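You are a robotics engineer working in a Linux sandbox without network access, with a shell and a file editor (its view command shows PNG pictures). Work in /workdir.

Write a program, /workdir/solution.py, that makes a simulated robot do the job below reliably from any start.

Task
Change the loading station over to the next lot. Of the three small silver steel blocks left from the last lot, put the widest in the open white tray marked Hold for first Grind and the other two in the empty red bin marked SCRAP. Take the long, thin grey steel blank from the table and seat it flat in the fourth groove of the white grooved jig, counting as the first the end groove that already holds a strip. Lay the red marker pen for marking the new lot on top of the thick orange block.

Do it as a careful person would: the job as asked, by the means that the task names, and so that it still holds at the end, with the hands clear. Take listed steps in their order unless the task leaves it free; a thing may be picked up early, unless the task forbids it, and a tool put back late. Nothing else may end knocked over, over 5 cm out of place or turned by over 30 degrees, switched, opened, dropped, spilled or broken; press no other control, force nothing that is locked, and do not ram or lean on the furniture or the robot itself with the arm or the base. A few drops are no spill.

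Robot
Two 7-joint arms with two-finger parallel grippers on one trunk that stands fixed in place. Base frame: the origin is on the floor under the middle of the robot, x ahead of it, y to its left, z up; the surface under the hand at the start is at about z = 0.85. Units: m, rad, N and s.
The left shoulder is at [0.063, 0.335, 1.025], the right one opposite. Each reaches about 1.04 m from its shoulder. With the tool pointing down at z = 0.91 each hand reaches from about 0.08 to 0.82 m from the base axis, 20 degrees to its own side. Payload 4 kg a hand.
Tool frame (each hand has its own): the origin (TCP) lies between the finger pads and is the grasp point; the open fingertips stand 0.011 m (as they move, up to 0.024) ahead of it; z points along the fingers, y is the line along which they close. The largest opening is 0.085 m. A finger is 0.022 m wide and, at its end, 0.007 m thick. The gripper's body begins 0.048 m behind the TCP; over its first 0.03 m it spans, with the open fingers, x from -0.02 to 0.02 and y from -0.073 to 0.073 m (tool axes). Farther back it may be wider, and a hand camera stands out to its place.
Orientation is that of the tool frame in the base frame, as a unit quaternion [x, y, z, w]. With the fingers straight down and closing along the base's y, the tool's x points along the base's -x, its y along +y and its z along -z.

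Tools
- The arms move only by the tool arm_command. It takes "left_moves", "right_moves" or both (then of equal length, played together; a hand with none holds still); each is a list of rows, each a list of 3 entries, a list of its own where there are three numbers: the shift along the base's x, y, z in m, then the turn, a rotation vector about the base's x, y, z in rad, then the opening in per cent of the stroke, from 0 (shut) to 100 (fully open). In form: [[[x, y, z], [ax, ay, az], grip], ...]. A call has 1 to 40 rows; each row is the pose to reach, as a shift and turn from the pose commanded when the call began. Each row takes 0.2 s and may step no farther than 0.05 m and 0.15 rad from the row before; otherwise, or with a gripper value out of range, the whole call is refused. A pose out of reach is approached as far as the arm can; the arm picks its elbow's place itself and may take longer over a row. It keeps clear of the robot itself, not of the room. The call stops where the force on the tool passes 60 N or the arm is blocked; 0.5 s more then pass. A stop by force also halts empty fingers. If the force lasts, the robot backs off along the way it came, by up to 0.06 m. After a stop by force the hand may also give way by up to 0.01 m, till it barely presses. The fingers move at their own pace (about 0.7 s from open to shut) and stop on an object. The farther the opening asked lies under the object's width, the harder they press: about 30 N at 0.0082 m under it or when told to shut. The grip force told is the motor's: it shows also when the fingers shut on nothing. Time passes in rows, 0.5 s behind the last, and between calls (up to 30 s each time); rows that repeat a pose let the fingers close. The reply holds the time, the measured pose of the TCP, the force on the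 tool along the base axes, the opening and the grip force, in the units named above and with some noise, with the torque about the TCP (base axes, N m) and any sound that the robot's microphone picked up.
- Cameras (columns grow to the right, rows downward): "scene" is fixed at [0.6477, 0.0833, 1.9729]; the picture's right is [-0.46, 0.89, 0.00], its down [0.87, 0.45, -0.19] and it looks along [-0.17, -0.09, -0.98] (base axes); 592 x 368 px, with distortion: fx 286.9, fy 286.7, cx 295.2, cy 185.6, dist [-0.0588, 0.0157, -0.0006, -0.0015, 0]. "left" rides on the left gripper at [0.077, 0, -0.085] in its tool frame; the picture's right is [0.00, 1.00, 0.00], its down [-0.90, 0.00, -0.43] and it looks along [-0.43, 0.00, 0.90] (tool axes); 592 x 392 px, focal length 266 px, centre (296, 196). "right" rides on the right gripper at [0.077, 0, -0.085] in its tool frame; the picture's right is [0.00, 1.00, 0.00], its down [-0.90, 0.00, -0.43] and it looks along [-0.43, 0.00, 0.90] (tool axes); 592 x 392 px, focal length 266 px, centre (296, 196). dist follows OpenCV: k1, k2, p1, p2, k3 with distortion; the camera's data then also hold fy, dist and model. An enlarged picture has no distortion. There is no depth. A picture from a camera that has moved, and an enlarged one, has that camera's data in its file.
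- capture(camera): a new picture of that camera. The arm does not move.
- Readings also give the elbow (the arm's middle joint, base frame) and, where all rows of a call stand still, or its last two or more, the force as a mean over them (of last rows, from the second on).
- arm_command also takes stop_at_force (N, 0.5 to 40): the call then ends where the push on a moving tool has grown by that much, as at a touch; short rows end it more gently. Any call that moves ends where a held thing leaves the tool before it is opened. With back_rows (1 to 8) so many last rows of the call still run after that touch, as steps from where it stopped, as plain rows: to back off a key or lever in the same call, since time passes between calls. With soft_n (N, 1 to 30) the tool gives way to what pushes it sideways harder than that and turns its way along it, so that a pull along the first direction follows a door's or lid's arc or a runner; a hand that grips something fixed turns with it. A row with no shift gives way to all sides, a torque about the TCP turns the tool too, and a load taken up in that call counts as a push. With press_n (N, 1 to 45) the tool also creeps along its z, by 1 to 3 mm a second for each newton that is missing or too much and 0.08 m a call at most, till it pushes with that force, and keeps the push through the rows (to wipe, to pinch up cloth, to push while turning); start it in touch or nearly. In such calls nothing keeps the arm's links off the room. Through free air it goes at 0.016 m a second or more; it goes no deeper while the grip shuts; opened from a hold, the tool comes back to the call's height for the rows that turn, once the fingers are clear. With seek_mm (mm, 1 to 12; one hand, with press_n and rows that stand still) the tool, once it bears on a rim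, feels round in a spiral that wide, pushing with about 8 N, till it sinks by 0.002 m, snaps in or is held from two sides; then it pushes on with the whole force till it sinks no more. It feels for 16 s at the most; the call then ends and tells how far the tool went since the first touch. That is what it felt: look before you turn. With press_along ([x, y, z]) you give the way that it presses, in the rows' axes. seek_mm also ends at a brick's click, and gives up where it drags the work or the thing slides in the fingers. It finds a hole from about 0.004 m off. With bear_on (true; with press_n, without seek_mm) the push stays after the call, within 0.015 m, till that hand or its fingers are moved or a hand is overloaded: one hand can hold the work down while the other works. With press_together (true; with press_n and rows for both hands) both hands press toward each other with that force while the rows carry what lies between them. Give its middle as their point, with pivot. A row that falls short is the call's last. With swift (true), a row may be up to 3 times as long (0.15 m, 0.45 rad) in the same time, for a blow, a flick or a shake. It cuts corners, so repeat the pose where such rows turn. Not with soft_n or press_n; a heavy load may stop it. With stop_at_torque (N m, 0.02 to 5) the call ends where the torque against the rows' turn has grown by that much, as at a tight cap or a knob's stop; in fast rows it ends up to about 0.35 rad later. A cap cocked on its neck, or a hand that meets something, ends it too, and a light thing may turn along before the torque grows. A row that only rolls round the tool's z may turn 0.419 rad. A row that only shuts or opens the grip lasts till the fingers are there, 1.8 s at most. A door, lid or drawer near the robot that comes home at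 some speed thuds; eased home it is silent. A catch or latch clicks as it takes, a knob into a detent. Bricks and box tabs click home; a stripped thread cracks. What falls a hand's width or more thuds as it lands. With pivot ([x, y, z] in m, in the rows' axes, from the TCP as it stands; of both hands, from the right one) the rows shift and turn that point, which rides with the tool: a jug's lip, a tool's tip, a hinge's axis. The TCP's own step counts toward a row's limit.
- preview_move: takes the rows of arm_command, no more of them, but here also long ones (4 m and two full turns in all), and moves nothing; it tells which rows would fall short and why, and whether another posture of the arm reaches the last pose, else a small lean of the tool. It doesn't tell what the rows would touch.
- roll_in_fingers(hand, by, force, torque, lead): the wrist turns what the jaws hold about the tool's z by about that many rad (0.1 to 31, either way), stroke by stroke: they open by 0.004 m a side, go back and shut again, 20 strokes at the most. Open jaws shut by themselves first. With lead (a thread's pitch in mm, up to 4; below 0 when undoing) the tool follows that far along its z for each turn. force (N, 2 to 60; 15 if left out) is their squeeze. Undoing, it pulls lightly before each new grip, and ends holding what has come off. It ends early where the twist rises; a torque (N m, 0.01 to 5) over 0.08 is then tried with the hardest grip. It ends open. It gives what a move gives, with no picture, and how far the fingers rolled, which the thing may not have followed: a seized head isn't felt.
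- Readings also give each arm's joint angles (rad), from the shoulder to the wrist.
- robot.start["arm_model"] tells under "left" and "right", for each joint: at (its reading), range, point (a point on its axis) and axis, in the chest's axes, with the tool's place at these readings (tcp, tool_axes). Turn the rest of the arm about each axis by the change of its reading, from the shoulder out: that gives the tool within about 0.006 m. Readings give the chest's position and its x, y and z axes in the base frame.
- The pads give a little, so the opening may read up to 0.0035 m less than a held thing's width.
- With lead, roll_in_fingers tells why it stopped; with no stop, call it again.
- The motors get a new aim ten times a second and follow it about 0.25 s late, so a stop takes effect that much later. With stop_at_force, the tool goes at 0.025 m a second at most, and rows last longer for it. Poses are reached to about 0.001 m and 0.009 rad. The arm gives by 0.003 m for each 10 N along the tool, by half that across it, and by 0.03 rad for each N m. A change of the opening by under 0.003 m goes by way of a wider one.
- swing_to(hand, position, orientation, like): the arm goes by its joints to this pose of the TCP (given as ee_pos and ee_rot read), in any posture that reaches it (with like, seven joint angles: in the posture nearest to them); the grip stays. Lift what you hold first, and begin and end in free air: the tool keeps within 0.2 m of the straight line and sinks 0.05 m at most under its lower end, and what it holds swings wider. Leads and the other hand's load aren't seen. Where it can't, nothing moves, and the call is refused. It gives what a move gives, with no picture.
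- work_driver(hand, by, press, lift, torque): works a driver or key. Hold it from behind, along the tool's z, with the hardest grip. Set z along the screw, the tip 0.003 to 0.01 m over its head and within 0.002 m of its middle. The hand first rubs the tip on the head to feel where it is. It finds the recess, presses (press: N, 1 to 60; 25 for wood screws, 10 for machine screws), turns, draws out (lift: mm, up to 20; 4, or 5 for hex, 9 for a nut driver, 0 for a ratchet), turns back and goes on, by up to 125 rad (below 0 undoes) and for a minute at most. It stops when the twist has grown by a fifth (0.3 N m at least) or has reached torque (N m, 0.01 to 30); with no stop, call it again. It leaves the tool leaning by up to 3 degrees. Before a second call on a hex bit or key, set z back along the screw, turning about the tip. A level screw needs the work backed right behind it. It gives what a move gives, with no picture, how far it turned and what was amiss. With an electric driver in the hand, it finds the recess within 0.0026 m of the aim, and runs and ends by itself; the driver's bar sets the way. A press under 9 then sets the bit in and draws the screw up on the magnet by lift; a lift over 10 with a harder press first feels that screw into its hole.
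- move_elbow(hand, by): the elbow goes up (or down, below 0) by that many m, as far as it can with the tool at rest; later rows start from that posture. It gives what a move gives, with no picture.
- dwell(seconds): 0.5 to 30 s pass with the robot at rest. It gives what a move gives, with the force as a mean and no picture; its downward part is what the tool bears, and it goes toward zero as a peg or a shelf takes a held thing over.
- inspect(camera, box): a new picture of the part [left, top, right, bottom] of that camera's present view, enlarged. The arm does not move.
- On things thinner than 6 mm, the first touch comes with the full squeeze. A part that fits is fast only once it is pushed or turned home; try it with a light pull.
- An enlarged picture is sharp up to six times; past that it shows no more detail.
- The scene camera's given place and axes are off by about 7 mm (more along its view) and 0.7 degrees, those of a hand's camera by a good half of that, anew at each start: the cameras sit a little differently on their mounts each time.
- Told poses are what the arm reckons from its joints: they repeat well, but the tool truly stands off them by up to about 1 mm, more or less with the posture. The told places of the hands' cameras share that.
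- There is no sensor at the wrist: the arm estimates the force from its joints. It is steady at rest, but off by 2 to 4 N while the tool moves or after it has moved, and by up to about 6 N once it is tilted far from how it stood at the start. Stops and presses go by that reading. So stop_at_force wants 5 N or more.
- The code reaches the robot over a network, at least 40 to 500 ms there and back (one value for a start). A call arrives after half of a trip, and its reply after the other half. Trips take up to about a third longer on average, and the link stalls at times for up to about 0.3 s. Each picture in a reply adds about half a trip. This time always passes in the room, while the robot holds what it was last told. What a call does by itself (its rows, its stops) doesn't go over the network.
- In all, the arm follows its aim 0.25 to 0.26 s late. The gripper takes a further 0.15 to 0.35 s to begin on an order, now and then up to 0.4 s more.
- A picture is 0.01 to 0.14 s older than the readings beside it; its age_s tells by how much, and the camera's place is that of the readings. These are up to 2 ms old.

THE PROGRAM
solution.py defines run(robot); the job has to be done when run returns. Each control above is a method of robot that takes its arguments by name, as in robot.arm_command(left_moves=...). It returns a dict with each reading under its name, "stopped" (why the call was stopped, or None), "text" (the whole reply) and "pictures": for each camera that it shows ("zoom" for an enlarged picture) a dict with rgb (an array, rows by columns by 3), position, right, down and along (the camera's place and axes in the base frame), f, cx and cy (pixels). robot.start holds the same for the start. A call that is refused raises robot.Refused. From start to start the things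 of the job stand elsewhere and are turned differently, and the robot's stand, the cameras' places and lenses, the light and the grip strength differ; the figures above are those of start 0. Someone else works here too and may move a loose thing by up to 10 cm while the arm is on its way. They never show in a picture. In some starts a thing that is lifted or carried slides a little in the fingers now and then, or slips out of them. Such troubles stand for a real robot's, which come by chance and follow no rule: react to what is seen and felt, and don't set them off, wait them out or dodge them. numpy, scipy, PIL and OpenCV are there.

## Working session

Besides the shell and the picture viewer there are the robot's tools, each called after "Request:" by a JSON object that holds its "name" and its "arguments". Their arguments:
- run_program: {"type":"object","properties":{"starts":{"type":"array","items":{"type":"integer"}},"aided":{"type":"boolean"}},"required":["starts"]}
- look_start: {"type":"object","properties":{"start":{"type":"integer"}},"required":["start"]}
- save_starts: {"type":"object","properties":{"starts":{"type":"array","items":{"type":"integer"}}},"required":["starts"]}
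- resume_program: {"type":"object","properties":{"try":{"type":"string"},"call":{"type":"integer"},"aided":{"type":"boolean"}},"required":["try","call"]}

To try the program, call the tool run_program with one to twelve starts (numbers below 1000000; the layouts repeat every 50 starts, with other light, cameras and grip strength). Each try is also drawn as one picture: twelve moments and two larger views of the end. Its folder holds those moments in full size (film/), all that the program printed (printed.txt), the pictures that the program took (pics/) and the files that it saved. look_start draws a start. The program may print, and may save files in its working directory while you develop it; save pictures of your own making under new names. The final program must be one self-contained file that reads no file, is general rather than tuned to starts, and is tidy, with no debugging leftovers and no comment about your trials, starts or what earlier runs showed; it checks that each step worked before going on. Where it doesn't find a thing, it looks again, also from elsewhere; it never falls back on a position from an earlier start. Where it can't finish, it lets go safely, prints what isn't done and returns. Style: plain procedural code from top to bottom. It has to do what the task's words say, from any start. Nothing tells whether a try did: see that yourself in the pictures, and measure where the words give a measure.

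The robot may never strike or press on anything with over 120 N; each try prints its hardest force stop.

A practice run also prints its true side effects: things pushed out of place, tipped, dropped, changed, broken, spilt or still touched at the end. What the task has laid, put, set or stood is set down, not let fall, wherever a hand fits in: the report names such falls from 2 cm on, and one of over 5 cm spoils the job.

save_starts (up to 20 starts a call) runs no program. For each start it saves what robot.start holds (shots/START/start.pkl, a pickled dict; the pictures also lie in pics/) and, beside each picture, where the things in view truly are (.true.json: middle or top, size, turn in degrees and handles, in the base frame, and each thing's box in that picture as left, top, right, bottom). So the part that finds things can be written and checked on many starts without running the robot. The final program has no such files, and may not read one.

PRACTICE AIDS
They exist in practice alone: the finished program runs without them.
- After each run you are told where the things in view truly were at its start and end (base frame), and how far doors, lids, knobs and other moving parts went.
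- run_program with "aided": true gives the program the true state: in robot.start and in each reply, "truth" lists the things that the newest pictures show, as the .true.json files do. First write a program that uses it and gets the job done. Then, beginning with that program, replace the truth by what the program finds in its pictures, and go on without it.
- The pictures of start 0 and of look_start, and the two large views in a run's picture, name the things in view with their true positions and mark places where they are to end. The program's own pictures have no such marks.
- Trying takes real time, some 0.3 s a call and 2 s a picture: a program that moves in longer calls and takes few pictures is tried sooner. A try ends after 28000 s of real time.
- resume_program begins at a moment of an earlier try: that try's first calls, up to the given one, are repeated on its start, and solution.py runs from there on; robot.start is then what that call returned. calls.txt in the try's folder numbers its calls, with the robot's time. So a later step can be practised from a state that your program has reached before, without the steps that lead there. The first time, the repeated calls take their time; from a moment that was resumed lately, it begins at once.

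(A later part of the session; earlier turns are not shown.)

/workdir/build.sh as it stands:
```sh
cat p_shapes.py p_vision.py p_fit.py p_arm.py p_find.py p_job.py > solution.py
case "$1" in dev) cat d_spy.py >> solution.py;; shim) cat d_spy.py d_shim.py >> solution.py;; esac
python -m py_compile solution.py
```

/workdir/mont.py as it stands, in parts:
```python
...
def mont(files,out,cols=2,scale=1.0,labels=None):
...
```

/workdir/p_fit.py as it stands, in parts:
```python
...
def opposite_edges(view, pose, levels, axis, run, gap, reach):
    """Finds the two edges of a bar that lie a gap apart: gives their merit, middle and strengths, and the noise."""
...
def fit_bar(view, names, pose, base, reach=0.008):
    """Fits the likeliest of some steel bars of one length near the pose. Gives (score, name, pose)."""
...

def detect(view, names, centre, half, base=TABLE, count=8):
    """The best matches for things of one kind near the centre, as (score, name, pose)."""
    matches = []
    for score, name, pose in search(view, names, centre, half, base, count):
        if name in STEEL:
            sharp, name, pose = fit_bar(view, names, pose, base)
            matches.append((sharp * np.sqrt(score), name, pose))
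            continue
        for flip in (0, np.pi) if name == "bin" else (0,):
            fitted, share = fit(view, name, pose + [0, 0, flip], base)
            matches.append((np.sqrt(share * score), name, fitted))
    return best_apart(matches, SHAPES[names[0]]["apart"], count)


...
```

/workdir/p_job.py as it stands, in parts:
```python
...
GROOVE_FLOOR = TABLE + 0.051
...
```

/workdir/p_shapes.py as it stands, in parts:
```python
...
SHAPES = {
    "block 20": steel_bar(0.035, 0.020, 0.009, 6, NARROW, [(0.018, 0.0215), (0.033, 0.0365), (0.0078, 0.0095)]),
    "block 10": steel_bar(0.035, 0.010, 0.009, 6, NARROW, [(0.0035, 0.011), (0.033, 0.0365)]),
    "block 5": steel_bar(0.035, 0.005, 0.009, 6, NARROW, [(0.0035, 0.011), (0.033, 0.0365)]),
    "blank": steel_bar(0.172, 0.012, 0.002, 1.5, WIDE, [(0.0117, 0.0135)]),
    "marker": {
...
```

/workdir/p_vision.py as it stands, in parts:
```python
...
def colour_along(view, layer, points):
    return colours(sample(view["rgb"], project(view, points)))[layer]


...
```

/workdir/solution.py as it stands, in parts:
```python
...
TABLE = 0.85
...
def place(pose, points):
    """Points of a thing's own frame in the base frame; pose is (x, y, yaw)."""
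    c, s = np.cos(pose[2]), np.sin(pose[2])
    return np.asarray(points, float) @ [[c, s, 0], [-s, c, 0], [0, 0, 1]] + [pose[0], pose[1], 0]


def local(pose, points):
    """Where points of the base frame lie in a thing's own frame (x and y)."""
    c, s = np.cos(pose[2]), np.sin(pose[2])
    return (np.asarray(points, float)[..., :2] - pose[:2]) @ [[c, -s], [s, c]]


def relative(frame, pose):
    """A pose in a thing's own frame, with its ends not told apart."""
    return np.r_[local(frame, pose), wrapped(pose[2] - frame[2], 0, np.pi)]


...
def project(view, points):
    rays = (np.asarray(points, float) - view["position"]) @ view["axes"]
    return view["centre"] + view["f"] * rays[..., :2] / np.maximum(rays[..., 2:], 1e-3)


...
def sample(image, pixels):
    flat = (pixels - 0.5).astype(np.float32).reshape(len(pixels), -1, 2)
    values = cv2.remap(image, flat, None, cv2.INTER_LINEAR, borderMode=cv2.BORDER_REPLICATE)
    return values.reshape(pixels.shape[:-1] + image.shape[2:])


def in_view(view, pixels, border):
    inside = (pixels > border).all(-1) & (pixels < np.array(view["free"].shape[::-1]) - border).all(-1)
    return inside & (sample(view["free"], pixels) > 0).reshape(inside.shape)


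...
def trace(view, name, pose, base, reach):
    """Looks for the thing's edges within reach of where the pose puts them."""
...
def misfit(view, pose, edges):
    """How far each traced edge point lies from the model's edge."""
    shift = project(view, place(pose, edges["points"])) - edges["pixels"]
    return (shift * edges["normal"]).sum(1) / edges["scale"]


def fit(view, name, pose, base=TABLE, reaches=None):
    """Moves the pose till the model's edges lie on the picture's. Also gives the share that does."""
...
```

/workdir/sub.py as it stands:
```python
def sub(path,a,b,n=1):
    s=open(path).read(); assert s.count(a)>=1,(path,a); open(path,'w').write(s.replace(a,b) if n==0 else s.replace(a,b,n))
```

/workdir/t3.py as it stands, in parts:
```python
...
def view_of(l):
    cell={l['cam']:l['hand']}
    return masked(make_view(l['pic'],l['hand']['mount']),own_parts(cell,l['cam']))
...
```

```bash
cd /workdir && cat d_spy.py d_mis.py t3.py rep.sh sub.py show.py mont.py; nproc
```

```text
import pickle, sys, time
NAME={'steel blank':'blank','marker pen':'marker','stop block':'orange block','scrap bin':'bin','parts tray':'tray','fourth jig groove':'jig'}
LOG=[]; OUT=open('say.txt','w'); J={}; TRUE={}
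def say(*a): print(*a,file=OUT,flush=True)
def truths(truth):
    T={}
    for t in truth or []:
        if t['name']=='fourth jig groove': J['jig']=np.array(t['top'][:2])
    for t in truth or []:
        n=NAME.get(t['name'])
        if t['name']=='gauge block': n='block %d'%({49:5,54:10,64:20}.get(int(round(sum(t['size'])*1000)),0))
        if n=='tray' and 'jig' in J and np.linalg.norm(np.array(t['centre'][:2])-J['jig']-[0.27,0.42])>0.16: continue
        if n: T[n]=np.r_[t.get('centre',t.get('top'))[:2],np.radians(t['yaw']+(90 if n in('bin','jig','orange block') else 0)),t.get('foot_top_z',[0,0]),t.get('tilt',0)]
    return T
def err(n,p):
    if n not in TRUE: return ''
    d=local(TRUE[n],p)*1000
    return f'err {d[0]:.1f},{d[1]:.1f}mm {np.degrees(wrapped(p[2]-TRUE[n][2],0,np.pi)):.1f}deg'
class Spy:
    def __init__(s,r): s.r=r; s.start=r.start; s.Refused=r.Refused; s.n=0
    def tell(s,r,h,what):
        s.n+=1
        extra=[l[:70] for l in r['text'].split('\n') if not l.startswith(('left','right','chest','clock','truth'))]
        say(f"#{s.n} {r['clock']} {h[0]} {what}",r[h+'_ee_pos'],'F',r[h+'_contact_force'],'gap',r[h+'_finger_gap'],r[h+'_gripper_force'],'j',np.round(r[h+'_joint angles'],1).tolist(),extra or '')
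        return r
    def arm_command(s,**k):
        h='left' if 'left_moves' in k else 'right'
        return s.tell(s.r.arm_command(**k),h,f"{sys._getframe(2).f_code.co_name}/{sys._getframe(3).f_code.co_name}/{sys._getframe(4).f_code.co_name} {len(k[h+'_moves'])}r g{k[h+'_moves'][-1][2]:.0f}")
    def swing_to(s,**k): return s.tell(s.r.swing_to(**k),k['hand'],'SWING')
    def dwell(s,**k): s.n+=1; return s.r.dwell(**k)
    def shot(s,r,cam,key):
        s.n+=1; f=sys._getframe(3); cell=J['cell']
        name=f.f_code.co_name+':'+str(f.f_locals.get('names',f.f_locals.get('target','')))
        T=truths(r.get('truth'))
        for n,p in T.items():
            if n in TRUE and np.linalg.norm(p[:2]-TRUE[n][:2])>0.004 and p[3]<0.8505 and TRUE[n][3]<0.8505: say('   MOVED',n,TRUE[n][:3].round(3),p[:3].round(3))
        TRUE.update(T)
        LOG.append(dict(name=name,cam=cam,pic=r['pictures'][key],true={n:p.copy() for n,p in TRUE.items()},shown=list(T),things={n:p.copy() for n,p in cell['things'].items()},station=cell.get('station'),
            hand={k:(v.copy() if hasattr(v,'copy') else v) for k,v in cell[cam].items()} if cam in cell else None))
        say(f'#{s.n} PIC {len(LOG)-1} {cam} {name}')
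        return r
    def capture(s,**k): return s.shot(s.r.capture(**k),k['camera'],k['camera'])
    def inspect(s,**k): return s.shot(s.r.inspect(**k),k['camera'],'zoom')
_run,_note,_seen,_back,_refit,_cal=run,note_reply,seen_near,back_off,refit_jig,calibrate_hand
def note_reply(cell,reply): J['cell']=cell; _note(cell,reply)
def seen_near(cell,view,names,centre,half,surface):
    t=time.process_time(); m=_seen(cell,view,names,centre,half,surface)
    say(f'   seen {names} on {surface} {time.process_time()-t:.1f}s:',' | '.join(f'{s:.2f} {n} {p.round(3).tolist()} {err(n,p)}' for s,n,p in m[:3]))
    return m
def back_off(cell): say('   TROUBLE',repr(sys.exc_info()[1])); _back(cell)
def refit_jig(cell,view,*a): 
    r=_refit(cell,view,*a); say('   jig',err('jig',cell['things']['jig'])); return r
def calibrate_hand(cell,hand):
    r=_cal(cell,hand); say('   CAL',hand,r,(cell[hand]['mount']*1000).round(1),err('jig',cell['things']['jig'])); return r
def telling(f):
    def g(*a,**k):
        r=f(*a,**k); say('   RESULT' if r or f.__name__=='put_aside' else '   TROUBLE RESULT',f.__name__,r); return r
    return g
STEPS=[(*s[:-1],telling(s[-1])) for s in STEPS]
put_aside=telling(put_aside); still_there=telling(still_there)
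_mb=measure_blank
def measure_blank(view,stance,load):
    r=_mb(view,stance,load)
    say('   HELD',(r*[1000,1000,57.3]).round(2),'plan',(load['pose']*1000).round(1),'true',(relative(stance[[0,1,3]],TRUE['blank'])*[1000,1000,57.3]).round(2) if 'blank' in TRUE else '')
    return r
def run(robot):
    TRUE.update(truths(robot.start.get('truth')))
    LOG.extend(dict(name='start',cam=c,pic=p,true=dict(TRUE),shown=list(TRUE),things={},hand=None) for c,p in robot.start['pictures'].items())
    try: _run(Spy(robot))
    finally: pickle.dump(LOG,open('log.pkl','wb'))

STEPS=[STEPS[3]]
ERR=[(0,0.003,0),(0.005,0,0),(0,0,0.03),(0,-0.0022,0),(0,0.001,-0.02),(0,-PITCH,0),(0.01,0.004,0.15),(0,0,0)]
_sd,_bs=set_down,blank_is_seated
def set_down(cell,hand,stance,clear,slack):
    if stance[2]>0.89 and ERR:
        e=ERR.pop(0); say('   INJECT',e); stance=ahead_of(stance,e[0],e[1])+[0,0,0,e[2],0,0]
    _sd(cell,hand,stance,clear,slack)
def blank_is_seated(cell,hand):
    r=_bs(cell,hand); t=TRUE['blank']
    say('   SEATED',r,'pic',len(LOG)-1,(relative(TRUE['jig'],t)*[1000,1000,57.3]).round(1),t[3:])
    return r and not ERR
import pickle,sys,glob
from solution import *
from mont import mont
def view_of(l):
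    cell={l['cam']:l['hand']}
    return masked(make_view(l['pic'],l['hand']['mount']),own_parts(cell,l['cam']))
if __name__=='__main__':
  ims=[];labs=[]
  rng=np.random.default_rng(0)
  for d in sorted(glob.glob('runs/021*')):
    L=pickle.load(open(d+'/log.pkl','rb'))
    for i,l in enumerate(L):
        if l['name'].startswith(('bring','put_in')) and 'jig' not in l['name']:
            n=l['name'].split(':')[1]; v=view_of(l); p=l['things'][n]
            def test(p):
                e=trace(v,n,p,TABLE,0.006)
                q,s=fit(v,n,p,reaches=(0.006,0.004))
                e=trace(v,n,q,TABLE,0.004)
                c=(abs(misfit(v,q,e))<0.002).sum() if len(e['points']) else 0
                return c/max(e['shown'],1),e['shown']/e['count'],np.linalg.norm(q[:2]-p[:2])
            wrong=[]
            for k in range(40):
                a=rng.uniform(0,6.28); wrong.append(test(p+np.r_[rng.uniform(0.02,0.1)*heading(a),rng.normal()*0.03])[0])
            print(d[5:],i,l['name'],np.round(test(p),3),'wrong',np.sort(wrong)[-5:].round(2))
            if n!='bin' and l['name'].startswith('bring'):
                im=l['pic']['rgb'][...,::-1].copy(); im[v['free']==0]//=2
                for x,y in project(v,place(p,outline(v,n,p,TABLE)[0])): cv2.circle(im,(int(x),int(y)),1,(0,255,0),-1)
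                ims.append(im); labs.append(f'{d[9:]} {i}')
  mont(ims,'pics/a.png',3,0.7,labs)
for d in runs/$1*; do echo "== $d $(grep -c '^#' $d/say.txt) calls"; grep "TROUBLE\|MOVED\|HELD\|CAL.*False\|put_aside\b.*None" $d/say.txt | cut -c1-170; done
def sub(path,a,b,n=1):
    s=open(path).read(); assert s.count(a)>=1,(path,a); open(path,'w').write(s.replace(a,b) if n==0 else s.replace(a,b,n))
import sys,pickle,glob
from mont import mont
L=pickle.load(open(glob.glob('runs/'+sys.argv[1]+'*/log.pkl')[0],'rb'))
a,b=int(sys.argv[2]),int(sys.argv[3])
mont([l['pic']['rgb'][...,::-1].copy() for l in L[a:b]],'pics/a.png',3,float(sys.argv[4]) if len(sys.argv)>4 else 1,[f"{a+i} {l['name']}" for i,l in enumerate(L[a:b])])
print(len(L))
import sys,cv2,numpy as np
def mont(files,out,cols=2,scale=1.0,labels=None):
    ims=[cv2.imread(f) if isinstance(f,str) else f for f in files]
    ims=[cv2.resize(i,None,fx=scale,fy=scale,interpolation=cv2.INTER_AREA if scale<1 else cv2.INTER_CUBIC) for i in ims]
    h=max(i.shape[0] for i in ims); w=max(i.shape[1] for i in ims)
    rows=(len(ims)+cols-1)//cols
    M=np.zeros((rows*h,cols*w,3),np.uint8)
    for k,i in enumerate(ims):
        if i.ndim==2: i=cv2.cvtColor(i,cv2.COLOR_GRAY2BGR)
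        r,c=divmod(k,cols); M[r*h:r*h+i.shape[0],c*w:c*w+i.shape[1]]=i
        l=labels[k] if labels else (files[k].split('/')[-1][:-4] if isinstance(files[k],str) else str(k))
        cv2.putText(M,l,(c*w+3,r*h+13),0,0.45,(0,255,255),1)
    cv2.imwrite(out,M)
if __name__=='__main__':
    mont(sys.argv[4:],sys.argv[1],int(sys.argv[2]),float(sys.argv[3]))
2
```

```bash
cd /workdir && ./build.sh && grep -c Spy solution.py
```

```text
0
```

Request:
{"name": "run_program", "arguments": {"starts": [1]}}

```text
start 1: the program ran to its end; ended at 329 s after 132 calls; force stops 0; side effects: none; picture: runs/026_start1/film.png
truly, at the start (base frame, m): gauge block middle [0.36, -0.125, 0.854], turned 114.0 degrees; scrap bin middle [0.71, -0.261, 0.907], turned 0.0 degrees; gauge block middle [0.358, -0.223, 0.854], turned 162.0 degrees; gauge block middle [0.631, 0.137, 0.854], turned -138.0 degrees; parts tray middle [0.824, 0.232, 0.876], turned -90.0 degrees; steel blank middle [0.316, -0.072, 0.851], turned -91.0 degrees; fourth jig groove top [0.536, -0.186, 0.9], turned -90.0 degrees; marker pen middle [0.536, 0.163, 0.859], turned -32.0 degrees; stop block middle [0.559, -0.009, 0.875], turned -90.0 degrees; ground strip middle [0.536, -0.08, 0.902], turned 0.0 degrees; loading jig middle [0.536, -0.206, 0.878], turned -90.0 degrees; plastic guide middle [0.47, -0.493, 0.86], turned -91.0 degrees; plastic spacer middle [0.457, -0.511, 0.86], turned -91.0 degrees
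truly, at the end (base frame, m): gauge block middle [0.709, -0.303, 0.858], turned -1.0 degrees; scrap bin middle [0.71, -0.261, 0.907], turned 0.0 degrees; gauge block middle [0.711, -0.263, 0.858], turned 179.0 degrees; gauge block middle [0.829, 0.232, 0.858], turned 1.0 degrees; parts tray middle [0.824, 0.232, 0.876], turned -90.0 degrees; steel blank middle [0.536, -0.187, 0.902], turned -180.0 degrees; fourth jig groove top [0.536, -0.186, 0.9], turned -90.0 degrees; marker pen middle [0.561, -0.001, 0.909], turned 0.0 degrees; stop block middle [0.559, -0.009, 0.875], turned -90.0 degrees; acrylic frame middle [0.468, -0.662, 0.854], turned -92.0 degrees; plastic guide middle [0.47, -0.595, 0.86], turned -92.0 degrees; plastic spacer middle [0.456, -0.534, 0.862], turned -95.0 degrees; plastic spacer middle [0.466, -0.542, 0.86], turned -91.0 degrees; plastic spacer middle [0.457, -0.534, 0.86], turned -91.0 degrees; plastic spacer middle [0.465, -0.527, 0.86], turned -91.0 degrees; microfibre cloth middle [0.491, 0.569, 0.853], its own corners [[0.317, 0.73, 0.853], [0.332, 0.406, 0.854], [0.655, 0.415, 0.853], [0.64, 0.738, 0.855]], 100% lying open
truly, parts that move: line two start button slides from 0 (shut) to 4 (open) mm: -0 at the start, -0 to -0 on the way, -0 at the end; line two direction switch turns from -45 (shut) to 45 (open) degrees: 0 at the start, 0 to 0 on the way, 0 at the end
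```

```bash
cd /workdir && ./build.sh dev && cat > t4.py <<'EOF'
import pickle,sys,glob
from solution import *
from mont import mont
from t3 import view_of
CASES=[('020_start2',63),('020_start5',28),('021_start0',31),('021_start2',29),('021_start6',29),('025_start51',16),('025_start53',17),('021_start5',28),('021_start5',29),('021_start5',30)]
def load(r,i):
    return pickle.load(open(f'runs/{r}/log.pkl','rb'))[i]
def top(v,jig,z,res=0.0004,hx=0.11,y0=-0.06,y1=0.06):
    xs=np.arange(-hx,hx,res); ys=np.arange(y1,y0,-res)
    P=np.stack(np.broadcast_arrays(xs[None],ys[:,None],z),-1)
    px=project(v,place(jig,P))
    im=sample(v['rgb'],px); im[~in_view(v,px,0)]*=0.4
    return np.uint8(im[...,::-1].clip(0,255))
if __name__=='__main__':
    ims=[];labs=[]
    for r,i in CASES:
        l=load(r,i); v=view_of(l); jig=l['things']['jig']
        try: jig,share=fit(v,'jig',jig)
        except Exception as e: print(e)
        t=l['true'].get('blank')
        print(r,i,l['name'],l['pic']['rgb'].shape,round(l['pic']['f']),round(share,2),(relative(jig,t)*[1000,1000,57.3]).round(1),t[3:], 'cam',(local(jig,v['position'])*1000).round(), v['position'][2].round(3))
        ims.append(top(v,jig,0.903)); labs.append(f'{r} {i}')
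    mont(ims,'pics/a.png',3,1,labs)
EOF
python t4.py
```

```text
020_start2 63 blank_is_seated: (392, 592, 3) 442 0.97 [-181.5  201.3   89.8] [  0.85    0.852 180.   ] cam [-80.  -5.] 1.105
020_start5 28 blank_is_seated: (392, 592, 3) 442 0.97 [  3.9   0.4 -15. ] [0.906 0.908 0.   ] cam [-81.   1.] 1.118
021_start0 31 blank_is_seated: (392, 592, 3) 442 1.0 [-1.3 -1.6 -0.4] [0.901 0.903 0.   ] cam [-71.  -4.] 1.112
021_start2 29 blank_is_seated: (392, 592, 3) 442 0.99 [ 1.4  0.5 -0.2] [0.901 0.903 0.   ] cam [79.  2.] 1.105
021_start6 29 blank_is_seated: (392, 592, 3) 442 1.0 [-1.4  0.7  0.3] [0.901 0.903 0.   ] cam [80.  1.] 1.114
025_start51 16 blank_is_seated: (392, 592, 3) 442 1.0 [ 2.4  1.5 -0. ] [0.901 0.903 0.   ] cam [71. -4.] 1.105
025_start53 17 blank_is_seated: (392, 592, 3) 442 0.99 [-1.2  0.5 -0.3] [0.901 0.903 0.   ] cam [69. -1.] 1.099
021_start5 28 look_closely:['jig'] (392, 592, 3) 266 0.94 [-29.7 -24.9   0. ] [  0.906   0.908 180.   ] cam [-50.   1.] 1.134
021_start5 29 find:['blank'] (392, 592, 3) 266 0.94 [-29.4 -24.5   0. ] [  0.906   0.908 180.   ] cam [-105.  -19.] 1.147
021_start5 30 look_closely:['blank'] (392, 592, 3) 442 0.94 [-29.9 -24.5   0. ] [  0.906   0.908 180.   ] cam [-107.  -23.] 1.126
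```

View /workdir/pics/a.png

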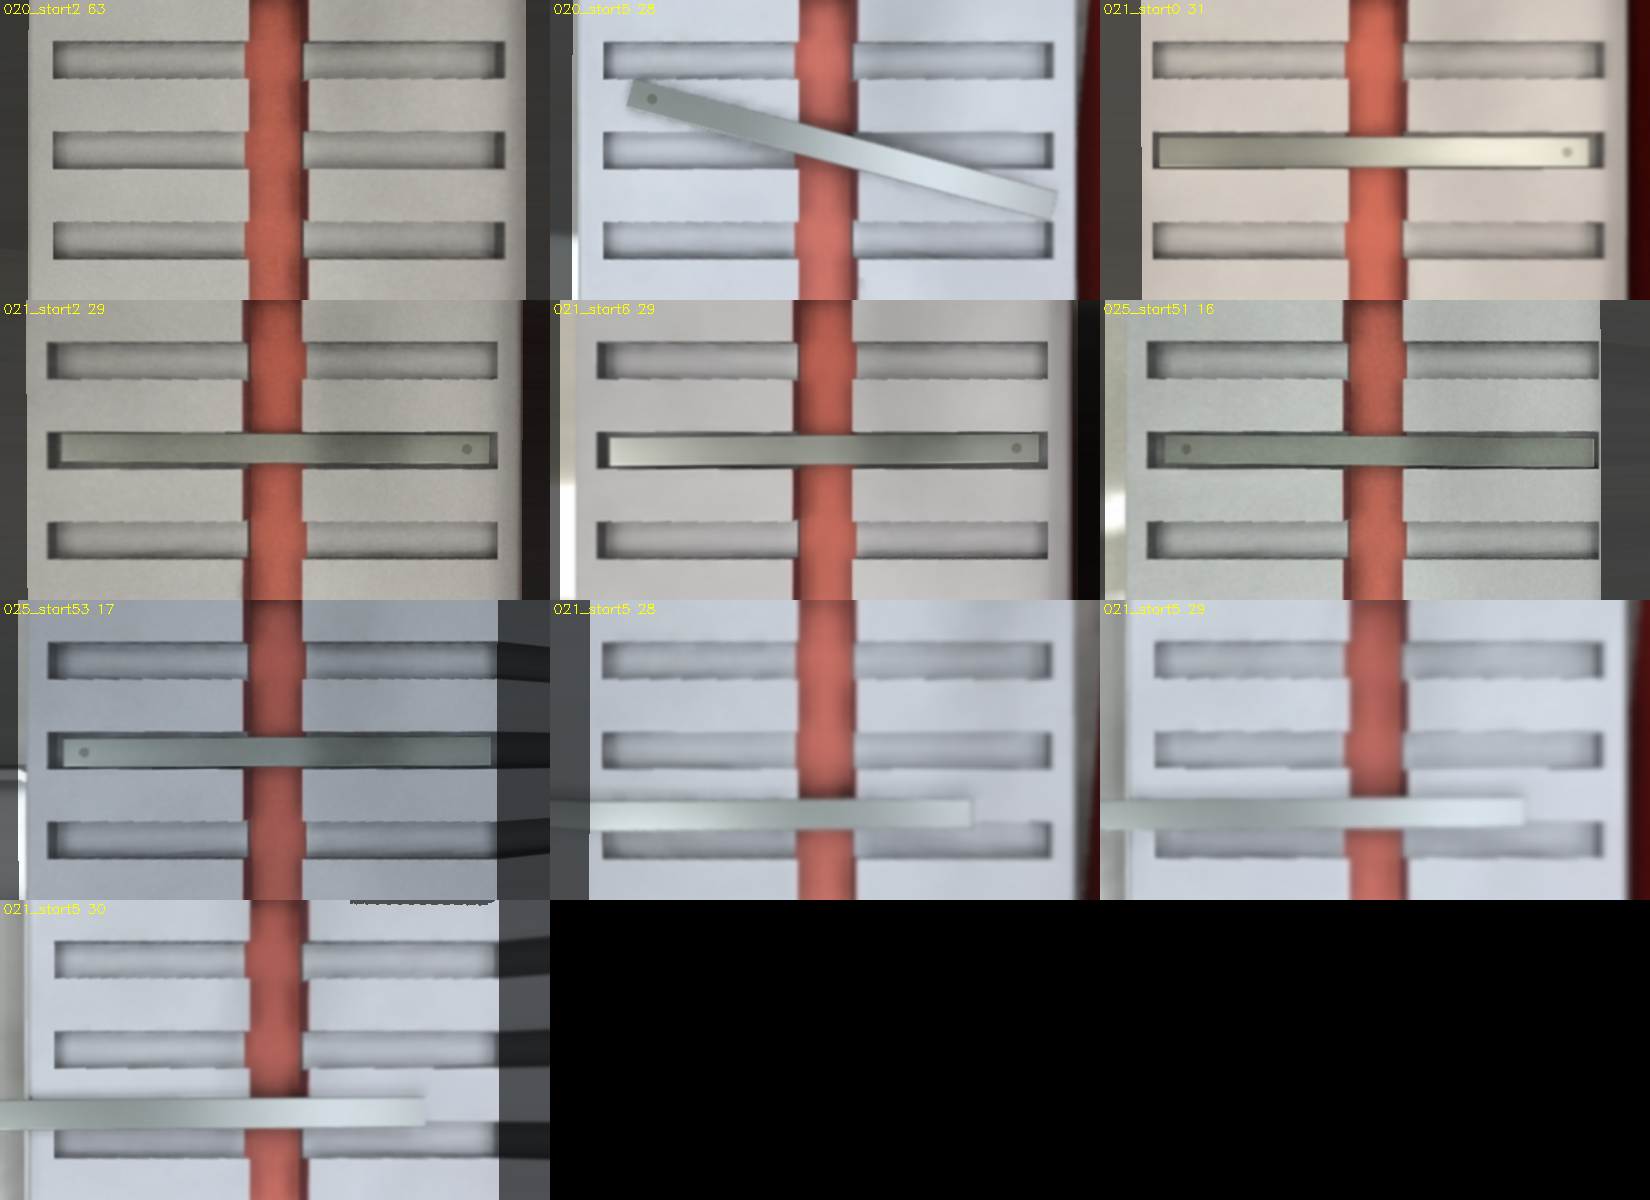

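```bash
cd /workdir && mkdir -p old/v4 && cp p_*.py old/v4/ && python - <<'EOF'
from sub import sub
sub('p_fit.py','''def detect(view, names''','''def across_channel(view, jig, base):
    """The pose of a blank that bridges the jig's red cross channel at the base height, or None."""
    (length, width, height), step = SHAPES["blank"]["size"], 0.00025
    along, across = np.meshgrid(np.linspace(-0.007, 0.007, 8), np.arange(-0.16, 0.055, step))
    bridges = []
    for slope in np.arange(-0.8, 0.81, 0.01):
        points = place(jig, np.dstack([along, across + slope * along, 0 * along + base + height]))
        warm = (colour_along(view, "warm", points) * in_view(view, project(view, points), 1)).mean(1)
        half = round(width / 2 * np.hypot(1, slope) / step)
        inner = np.r_[np.zeros(8), np.ones(2 * half + 1), np.zeros(8)]
        merit = np.convolve(warm, (1 - inner - inner) / 16, "same")
        bridges.append((merit.max(), across[merit.argmax(), 0], np.arctan(slope)))
    merit, y, turn = max(bridges)
    if merit < 0.6:
        return None
    pose = np.r_[place(jig, [0, y, 0])[:2], jig[2] + turn]
    shift = opposite_edges(view, pose, [base + height] * 2, 1, (0.002 - width / 2, width / 2 - 0.002), length, 0.07)[1]
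    return fit_bar(view, ["blank"], np.r_[place(pose, [shift, 0, 0])[:2], pose[2]], base, 0.001)[2], merit, y, turn, shift


def detect(view, names''')
EOF
./build.sh dev && cat > t5.py <<'EOF'
from t4 import *
import time
for r,i in CASES:
    l=load(r,i); v=view_of(l); jig=l['things']['jig']
    jig,share=fit(v,'jig',jig); t=l['true']['blank']
    t0=time.time(); m=across_channel(v,jig,GROOVE_FLOOR); dt=time.time()-t0
    S=[1000,1000,57.3]
    print(r,i,'true',(relative(jig,t)*S).round(1),t[3], m and ((relative(jig,m[0])*S).round(2), round(m[1],2),round(m[2]*1000,2),round(m[3]*57.3,1),round(m[4]*1000,1)),round(dt,2))
EOF
python t5.py
```

```text
020_start2 63 true [-181.5  201.3   89.8] 0.85 None 0.12
020_start5 28 true [  3.9   0.4 -15. ] 0.906 (array([ 16.81,  -2.78, -16.47]), np.float64(0.78), np.float64(2.0), np.float64(-19.8), np.float64(20.1)) 0.17
021_start0 31 true [-1.3 -1.6 -0.4] 0.901 (array([-0.63, -0.5 ,  0.  ]), np.float64(0.9), np.float64(-0.5), np.float64(0.0), np.float64(-0.6)) 0.17
021_start2 29 true [ 1.4  0.5 -0.2] 0.901 (array([ 0.37,  1.24, -0.17]), np.float64(0.93), np.float64(0.75), np.float64(0.0), np.float64(0.4)) 0.17
021_start6 29 true [-1.4  0.7  0.3] 0.901 (array([-0.64,  0.12,  0.5 ]), np.float64(0.93), np.float64(0.25), np.float64(0.0), np.float64(-0.5)) 0.16
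025_start51 16 true [ 2.4  1.5 -0. ] 0.901 (array([ 1.58, -0.14, -0.57]), np.float64(0.92), np.float64(-0.25), np.float64(-0.6), np.float64(1.6)) 0.16
025_start53 17 true [-1.2  0.5 -0.3] 0.901 (array([ 0.  , -1.21,  0.17]), np.float64(0.93), np.float64(-0.5), np.float64(0.0), np.float64(0.0)) 0.17
021_start5 28 true [-29.7 -24.9   0. ] 0.906 None 0.12
021_start5 29 true [-29.4 -24.5   0. ] 0.906 None 0.12
021_start5 30 true [-29.9 -24.5   0. ] 0.906 (array([-28.99, -24.96,   0.43]), np.float64(0.69), np.float64(-25.25), np.float64(-0.6), np.float64(-28.7)) 0.16
```

```bash
cd /workdir && python - <<'EOF'
s=open('p_fit.py').read()
a=s.index('def across_channel'); b=s.index('def detect(view')
s=s[:a]+'''def across_channel(view, jig, base):
    """The pose of a blank that bridges the jig's red cross channel at the base height, or None."""
    length, width, height = SHAPES["blank"]["size"]
    along, across = np.meshgrid(np.linspace(-0.007, 0.007, 8), np.arange(-0.16, 0.055, 0.00025))
    levels, bridges = [base + height] * 2, []
    for slope in np.arange(-0.8, 0.81, 0.02):
        pixels = project(view, place(jig, np.dstack([along, across + slope * along, 0 * along + levels[0]])))
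        red, green, _ = np.moveaxis(sample(view["rgb"], pixels), -1, 0)
        rise = gaussian_filter1d(((red - green) / (red + 5)).mean(1), 2, order=1) * in_view(view, pixels, 1).all(1)
        half = round(width / 2 * np.hypot(1, slope) / 0.00025)
        merit = np.sqrt(np.maximum(-rise[:-2 * half], 0) * np.maximum(rise[2 * half:], 0))
        bridges.append((merit.max(), across[merit.argmax() + half, 0], np.arctan(slope)))
    merit, y, turn = max(bridges)
    if merit < 0.012:
        return None
    pose = max((np.r_[place(jig, [0, y, 0])[:2], jig[2] + turn + more] for more in np.arange(-0.08, 0.081, 0.005)),
               key=lambda pose: opposite_edges(view, pose, levels, 0, (-0.05, 0.05), width, 0.0003)[0])
    shift = opposite_edges(view, pose, levels, 1, (0.002 - width / 2, width / 2 - 0.002), length, 0.07)[1]
    return np.r_[place(pose, [shift, 0, 0])[:2], pose[2]], merit, y, turn, shift


'''+s[b:]
open('p_fit.py','w').write(s)
EOF
./build.sh dev && sed -i 's/round(m\[1\],2)/round(m[1],3)/' t5.py && python t5.py | sed 's/np.float64//g'
```

```text
020_start2 63 true [-181.5  201.3   89.8] 0.85 None 0.05
020_start5 28 true [  3.9   0.4 -15. ] 0.906 (array([ 15.31,  -2.23, -15.43]), np.float32(0.052), (2.0), (-14.6), (15.9)) 0.09
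021_start0 31 true [-1.3 -1.6 -0.4] 0.901 (array([-0.63, -0.5 ,  0.  ]), np.float32(0.052), (-0.5), (0.0), (-0.6)) 0.09
021_start2 29 true [ 1.4  0.5 -0.2] 0.901 (array([ 0.37,  0.75, -0.29]), np.float32(0.06), (0.75), (0.0), (0.4)) 0.09
021_start6 29 true [-1.4  0.7  0.3] 0.901 (array([-0.51,  0.24,  0.57]), np.float32(0.058), (0.25), (0.0), (-0.5)) 0.09
025_start51 16 true [ 2.4  1.5 -0. ] 0.901 (array([ 1.57, -0.27, -0.57]), np.float32(0.063), (-0.25), (0.0), (1.6)) 0.09
025_start53 17 true [-1.2  0.5 -0.3] 0.901 (array([ 0.  , -0.5 ,  0.86]), np.float32(0.064), (-0.5), (0.0), (0.0)) 0.09
021_start5 28 true [-29.7 -24.9   0. ] 0.906 (array([ 20.11, -25.05,   0.57]), np.float32(0.036), (-25.25), (1.1), (20.1)) 0.08
021_start5 29 true [-29.4 -24.5   0. ] 0.906 (array([ 14.26, -25.  ,  -0.  ]), np.float32(0.031), (-25.0), (1.1), (14.3)) 0.08
021_start5 30 true [-29.9 -24.5   0. ] 0.906 (array([-28.86, -25.  ,  -0.  ]), np.float32(0.048), (-25.0), (1.1), (-28.9)) 0.09
```

```bash
cd /workdir && cat > t6.py <<'EOF'
from t4 import *
import solution as S
np.set_printoptions(linewidth=250,suppress=True)
def rim(v,jig):
    e=trace(v,'jig',jig,TABLE,0.002); m=misfit(v,jig,e)*1000; P=e['points']
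    k=abs(P[:,1])<0.008
    ends=k&(abs(P[:,0])>0.088); sides=k&~ends
    return f"ends {ends.sum()} {m[ends].round(1)} sides {sides.sum()} worst {np.sort(m[sides])[[0,1,2,-3,-2,-1]].round(1) if sides.sum()>6 else ''}"
if __name__=='__main__':
  for r,i in CASES:
    l=load(r,i); v=view_of(l); jig=l['things']['jig']
    jig,share=fit(v,'jig',jig)
    print(r,i,rim(v,jig))
EOF
python t6.py
```

```text
020_start2 63 ends 8 [-0.4 -0.4 -0.4 -0.4 -0.2 -0.2 -0.2 -0.1] sides 68 worst [-0.2 -0.2 -0.2  0.2  0.2  0.2]
020_start5 28 ends 8 [ 0.   0.   0.   0.1  0.  -0.1 -0.1 -0.1] sides 55 worst [-0.5 -0.3 -0.1  0.8  1.6  1.7]
021_start0 31 ends 8 [-0.2 -0.2 -0.1 -0.1 -0.1 -0.1 -0.1 -0. ] sides 68 worst [-0.1 -0.1 -0.1  0.4  0.4  0.5]
021_start2 29 ends 8 [ 0.1  0.  -0.  -0.1  0.   0.   0.  -0. ] sides 68 worst [-0.1 -0.1 -0.1  0.3  0.3  0.3]
021_start6 29 ends 8 [-0.1 -0.1 -0.1 -0.1 -0.2 -0.2 -0.2 -0.2] sides 68 worst [-0.1 -0.1 -0.1  0.3  0.3  0.3]
025_start51 16 ends 4 [-0.1 -0.1 -0.1 -0.1] sides 68 worst [-0.1 -0.1 -0.1  0.2  0.2  0.2]
025_start53 17 ends 4 [0.1 0.1 0.1 0.1] sides 68 worst [-0.1 -0.1 -0.1  0.2  0.2  0.2]
021_start5 28 ends 8 [ 0.1  0.1  0.1  0.2 -0.  -0.1 -0.1 -0. ] sides 68 worst [-0.3 -0.3 -0.3  0.3  0.4  0.4]
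021_start5 29 ends 8 [0.2 0.2 0.2 0.2 0.3 0.2 0.2 0.2] sides 68 worst [-0.6 -0.5 -0.5  0.4  0.4  0.4]
021_start5 30 ends 4 [0.1 0.  0.1 0.1] sides 68 worst [-0.2 -0.2 -0.1  0.2  0.3  0.4]
```

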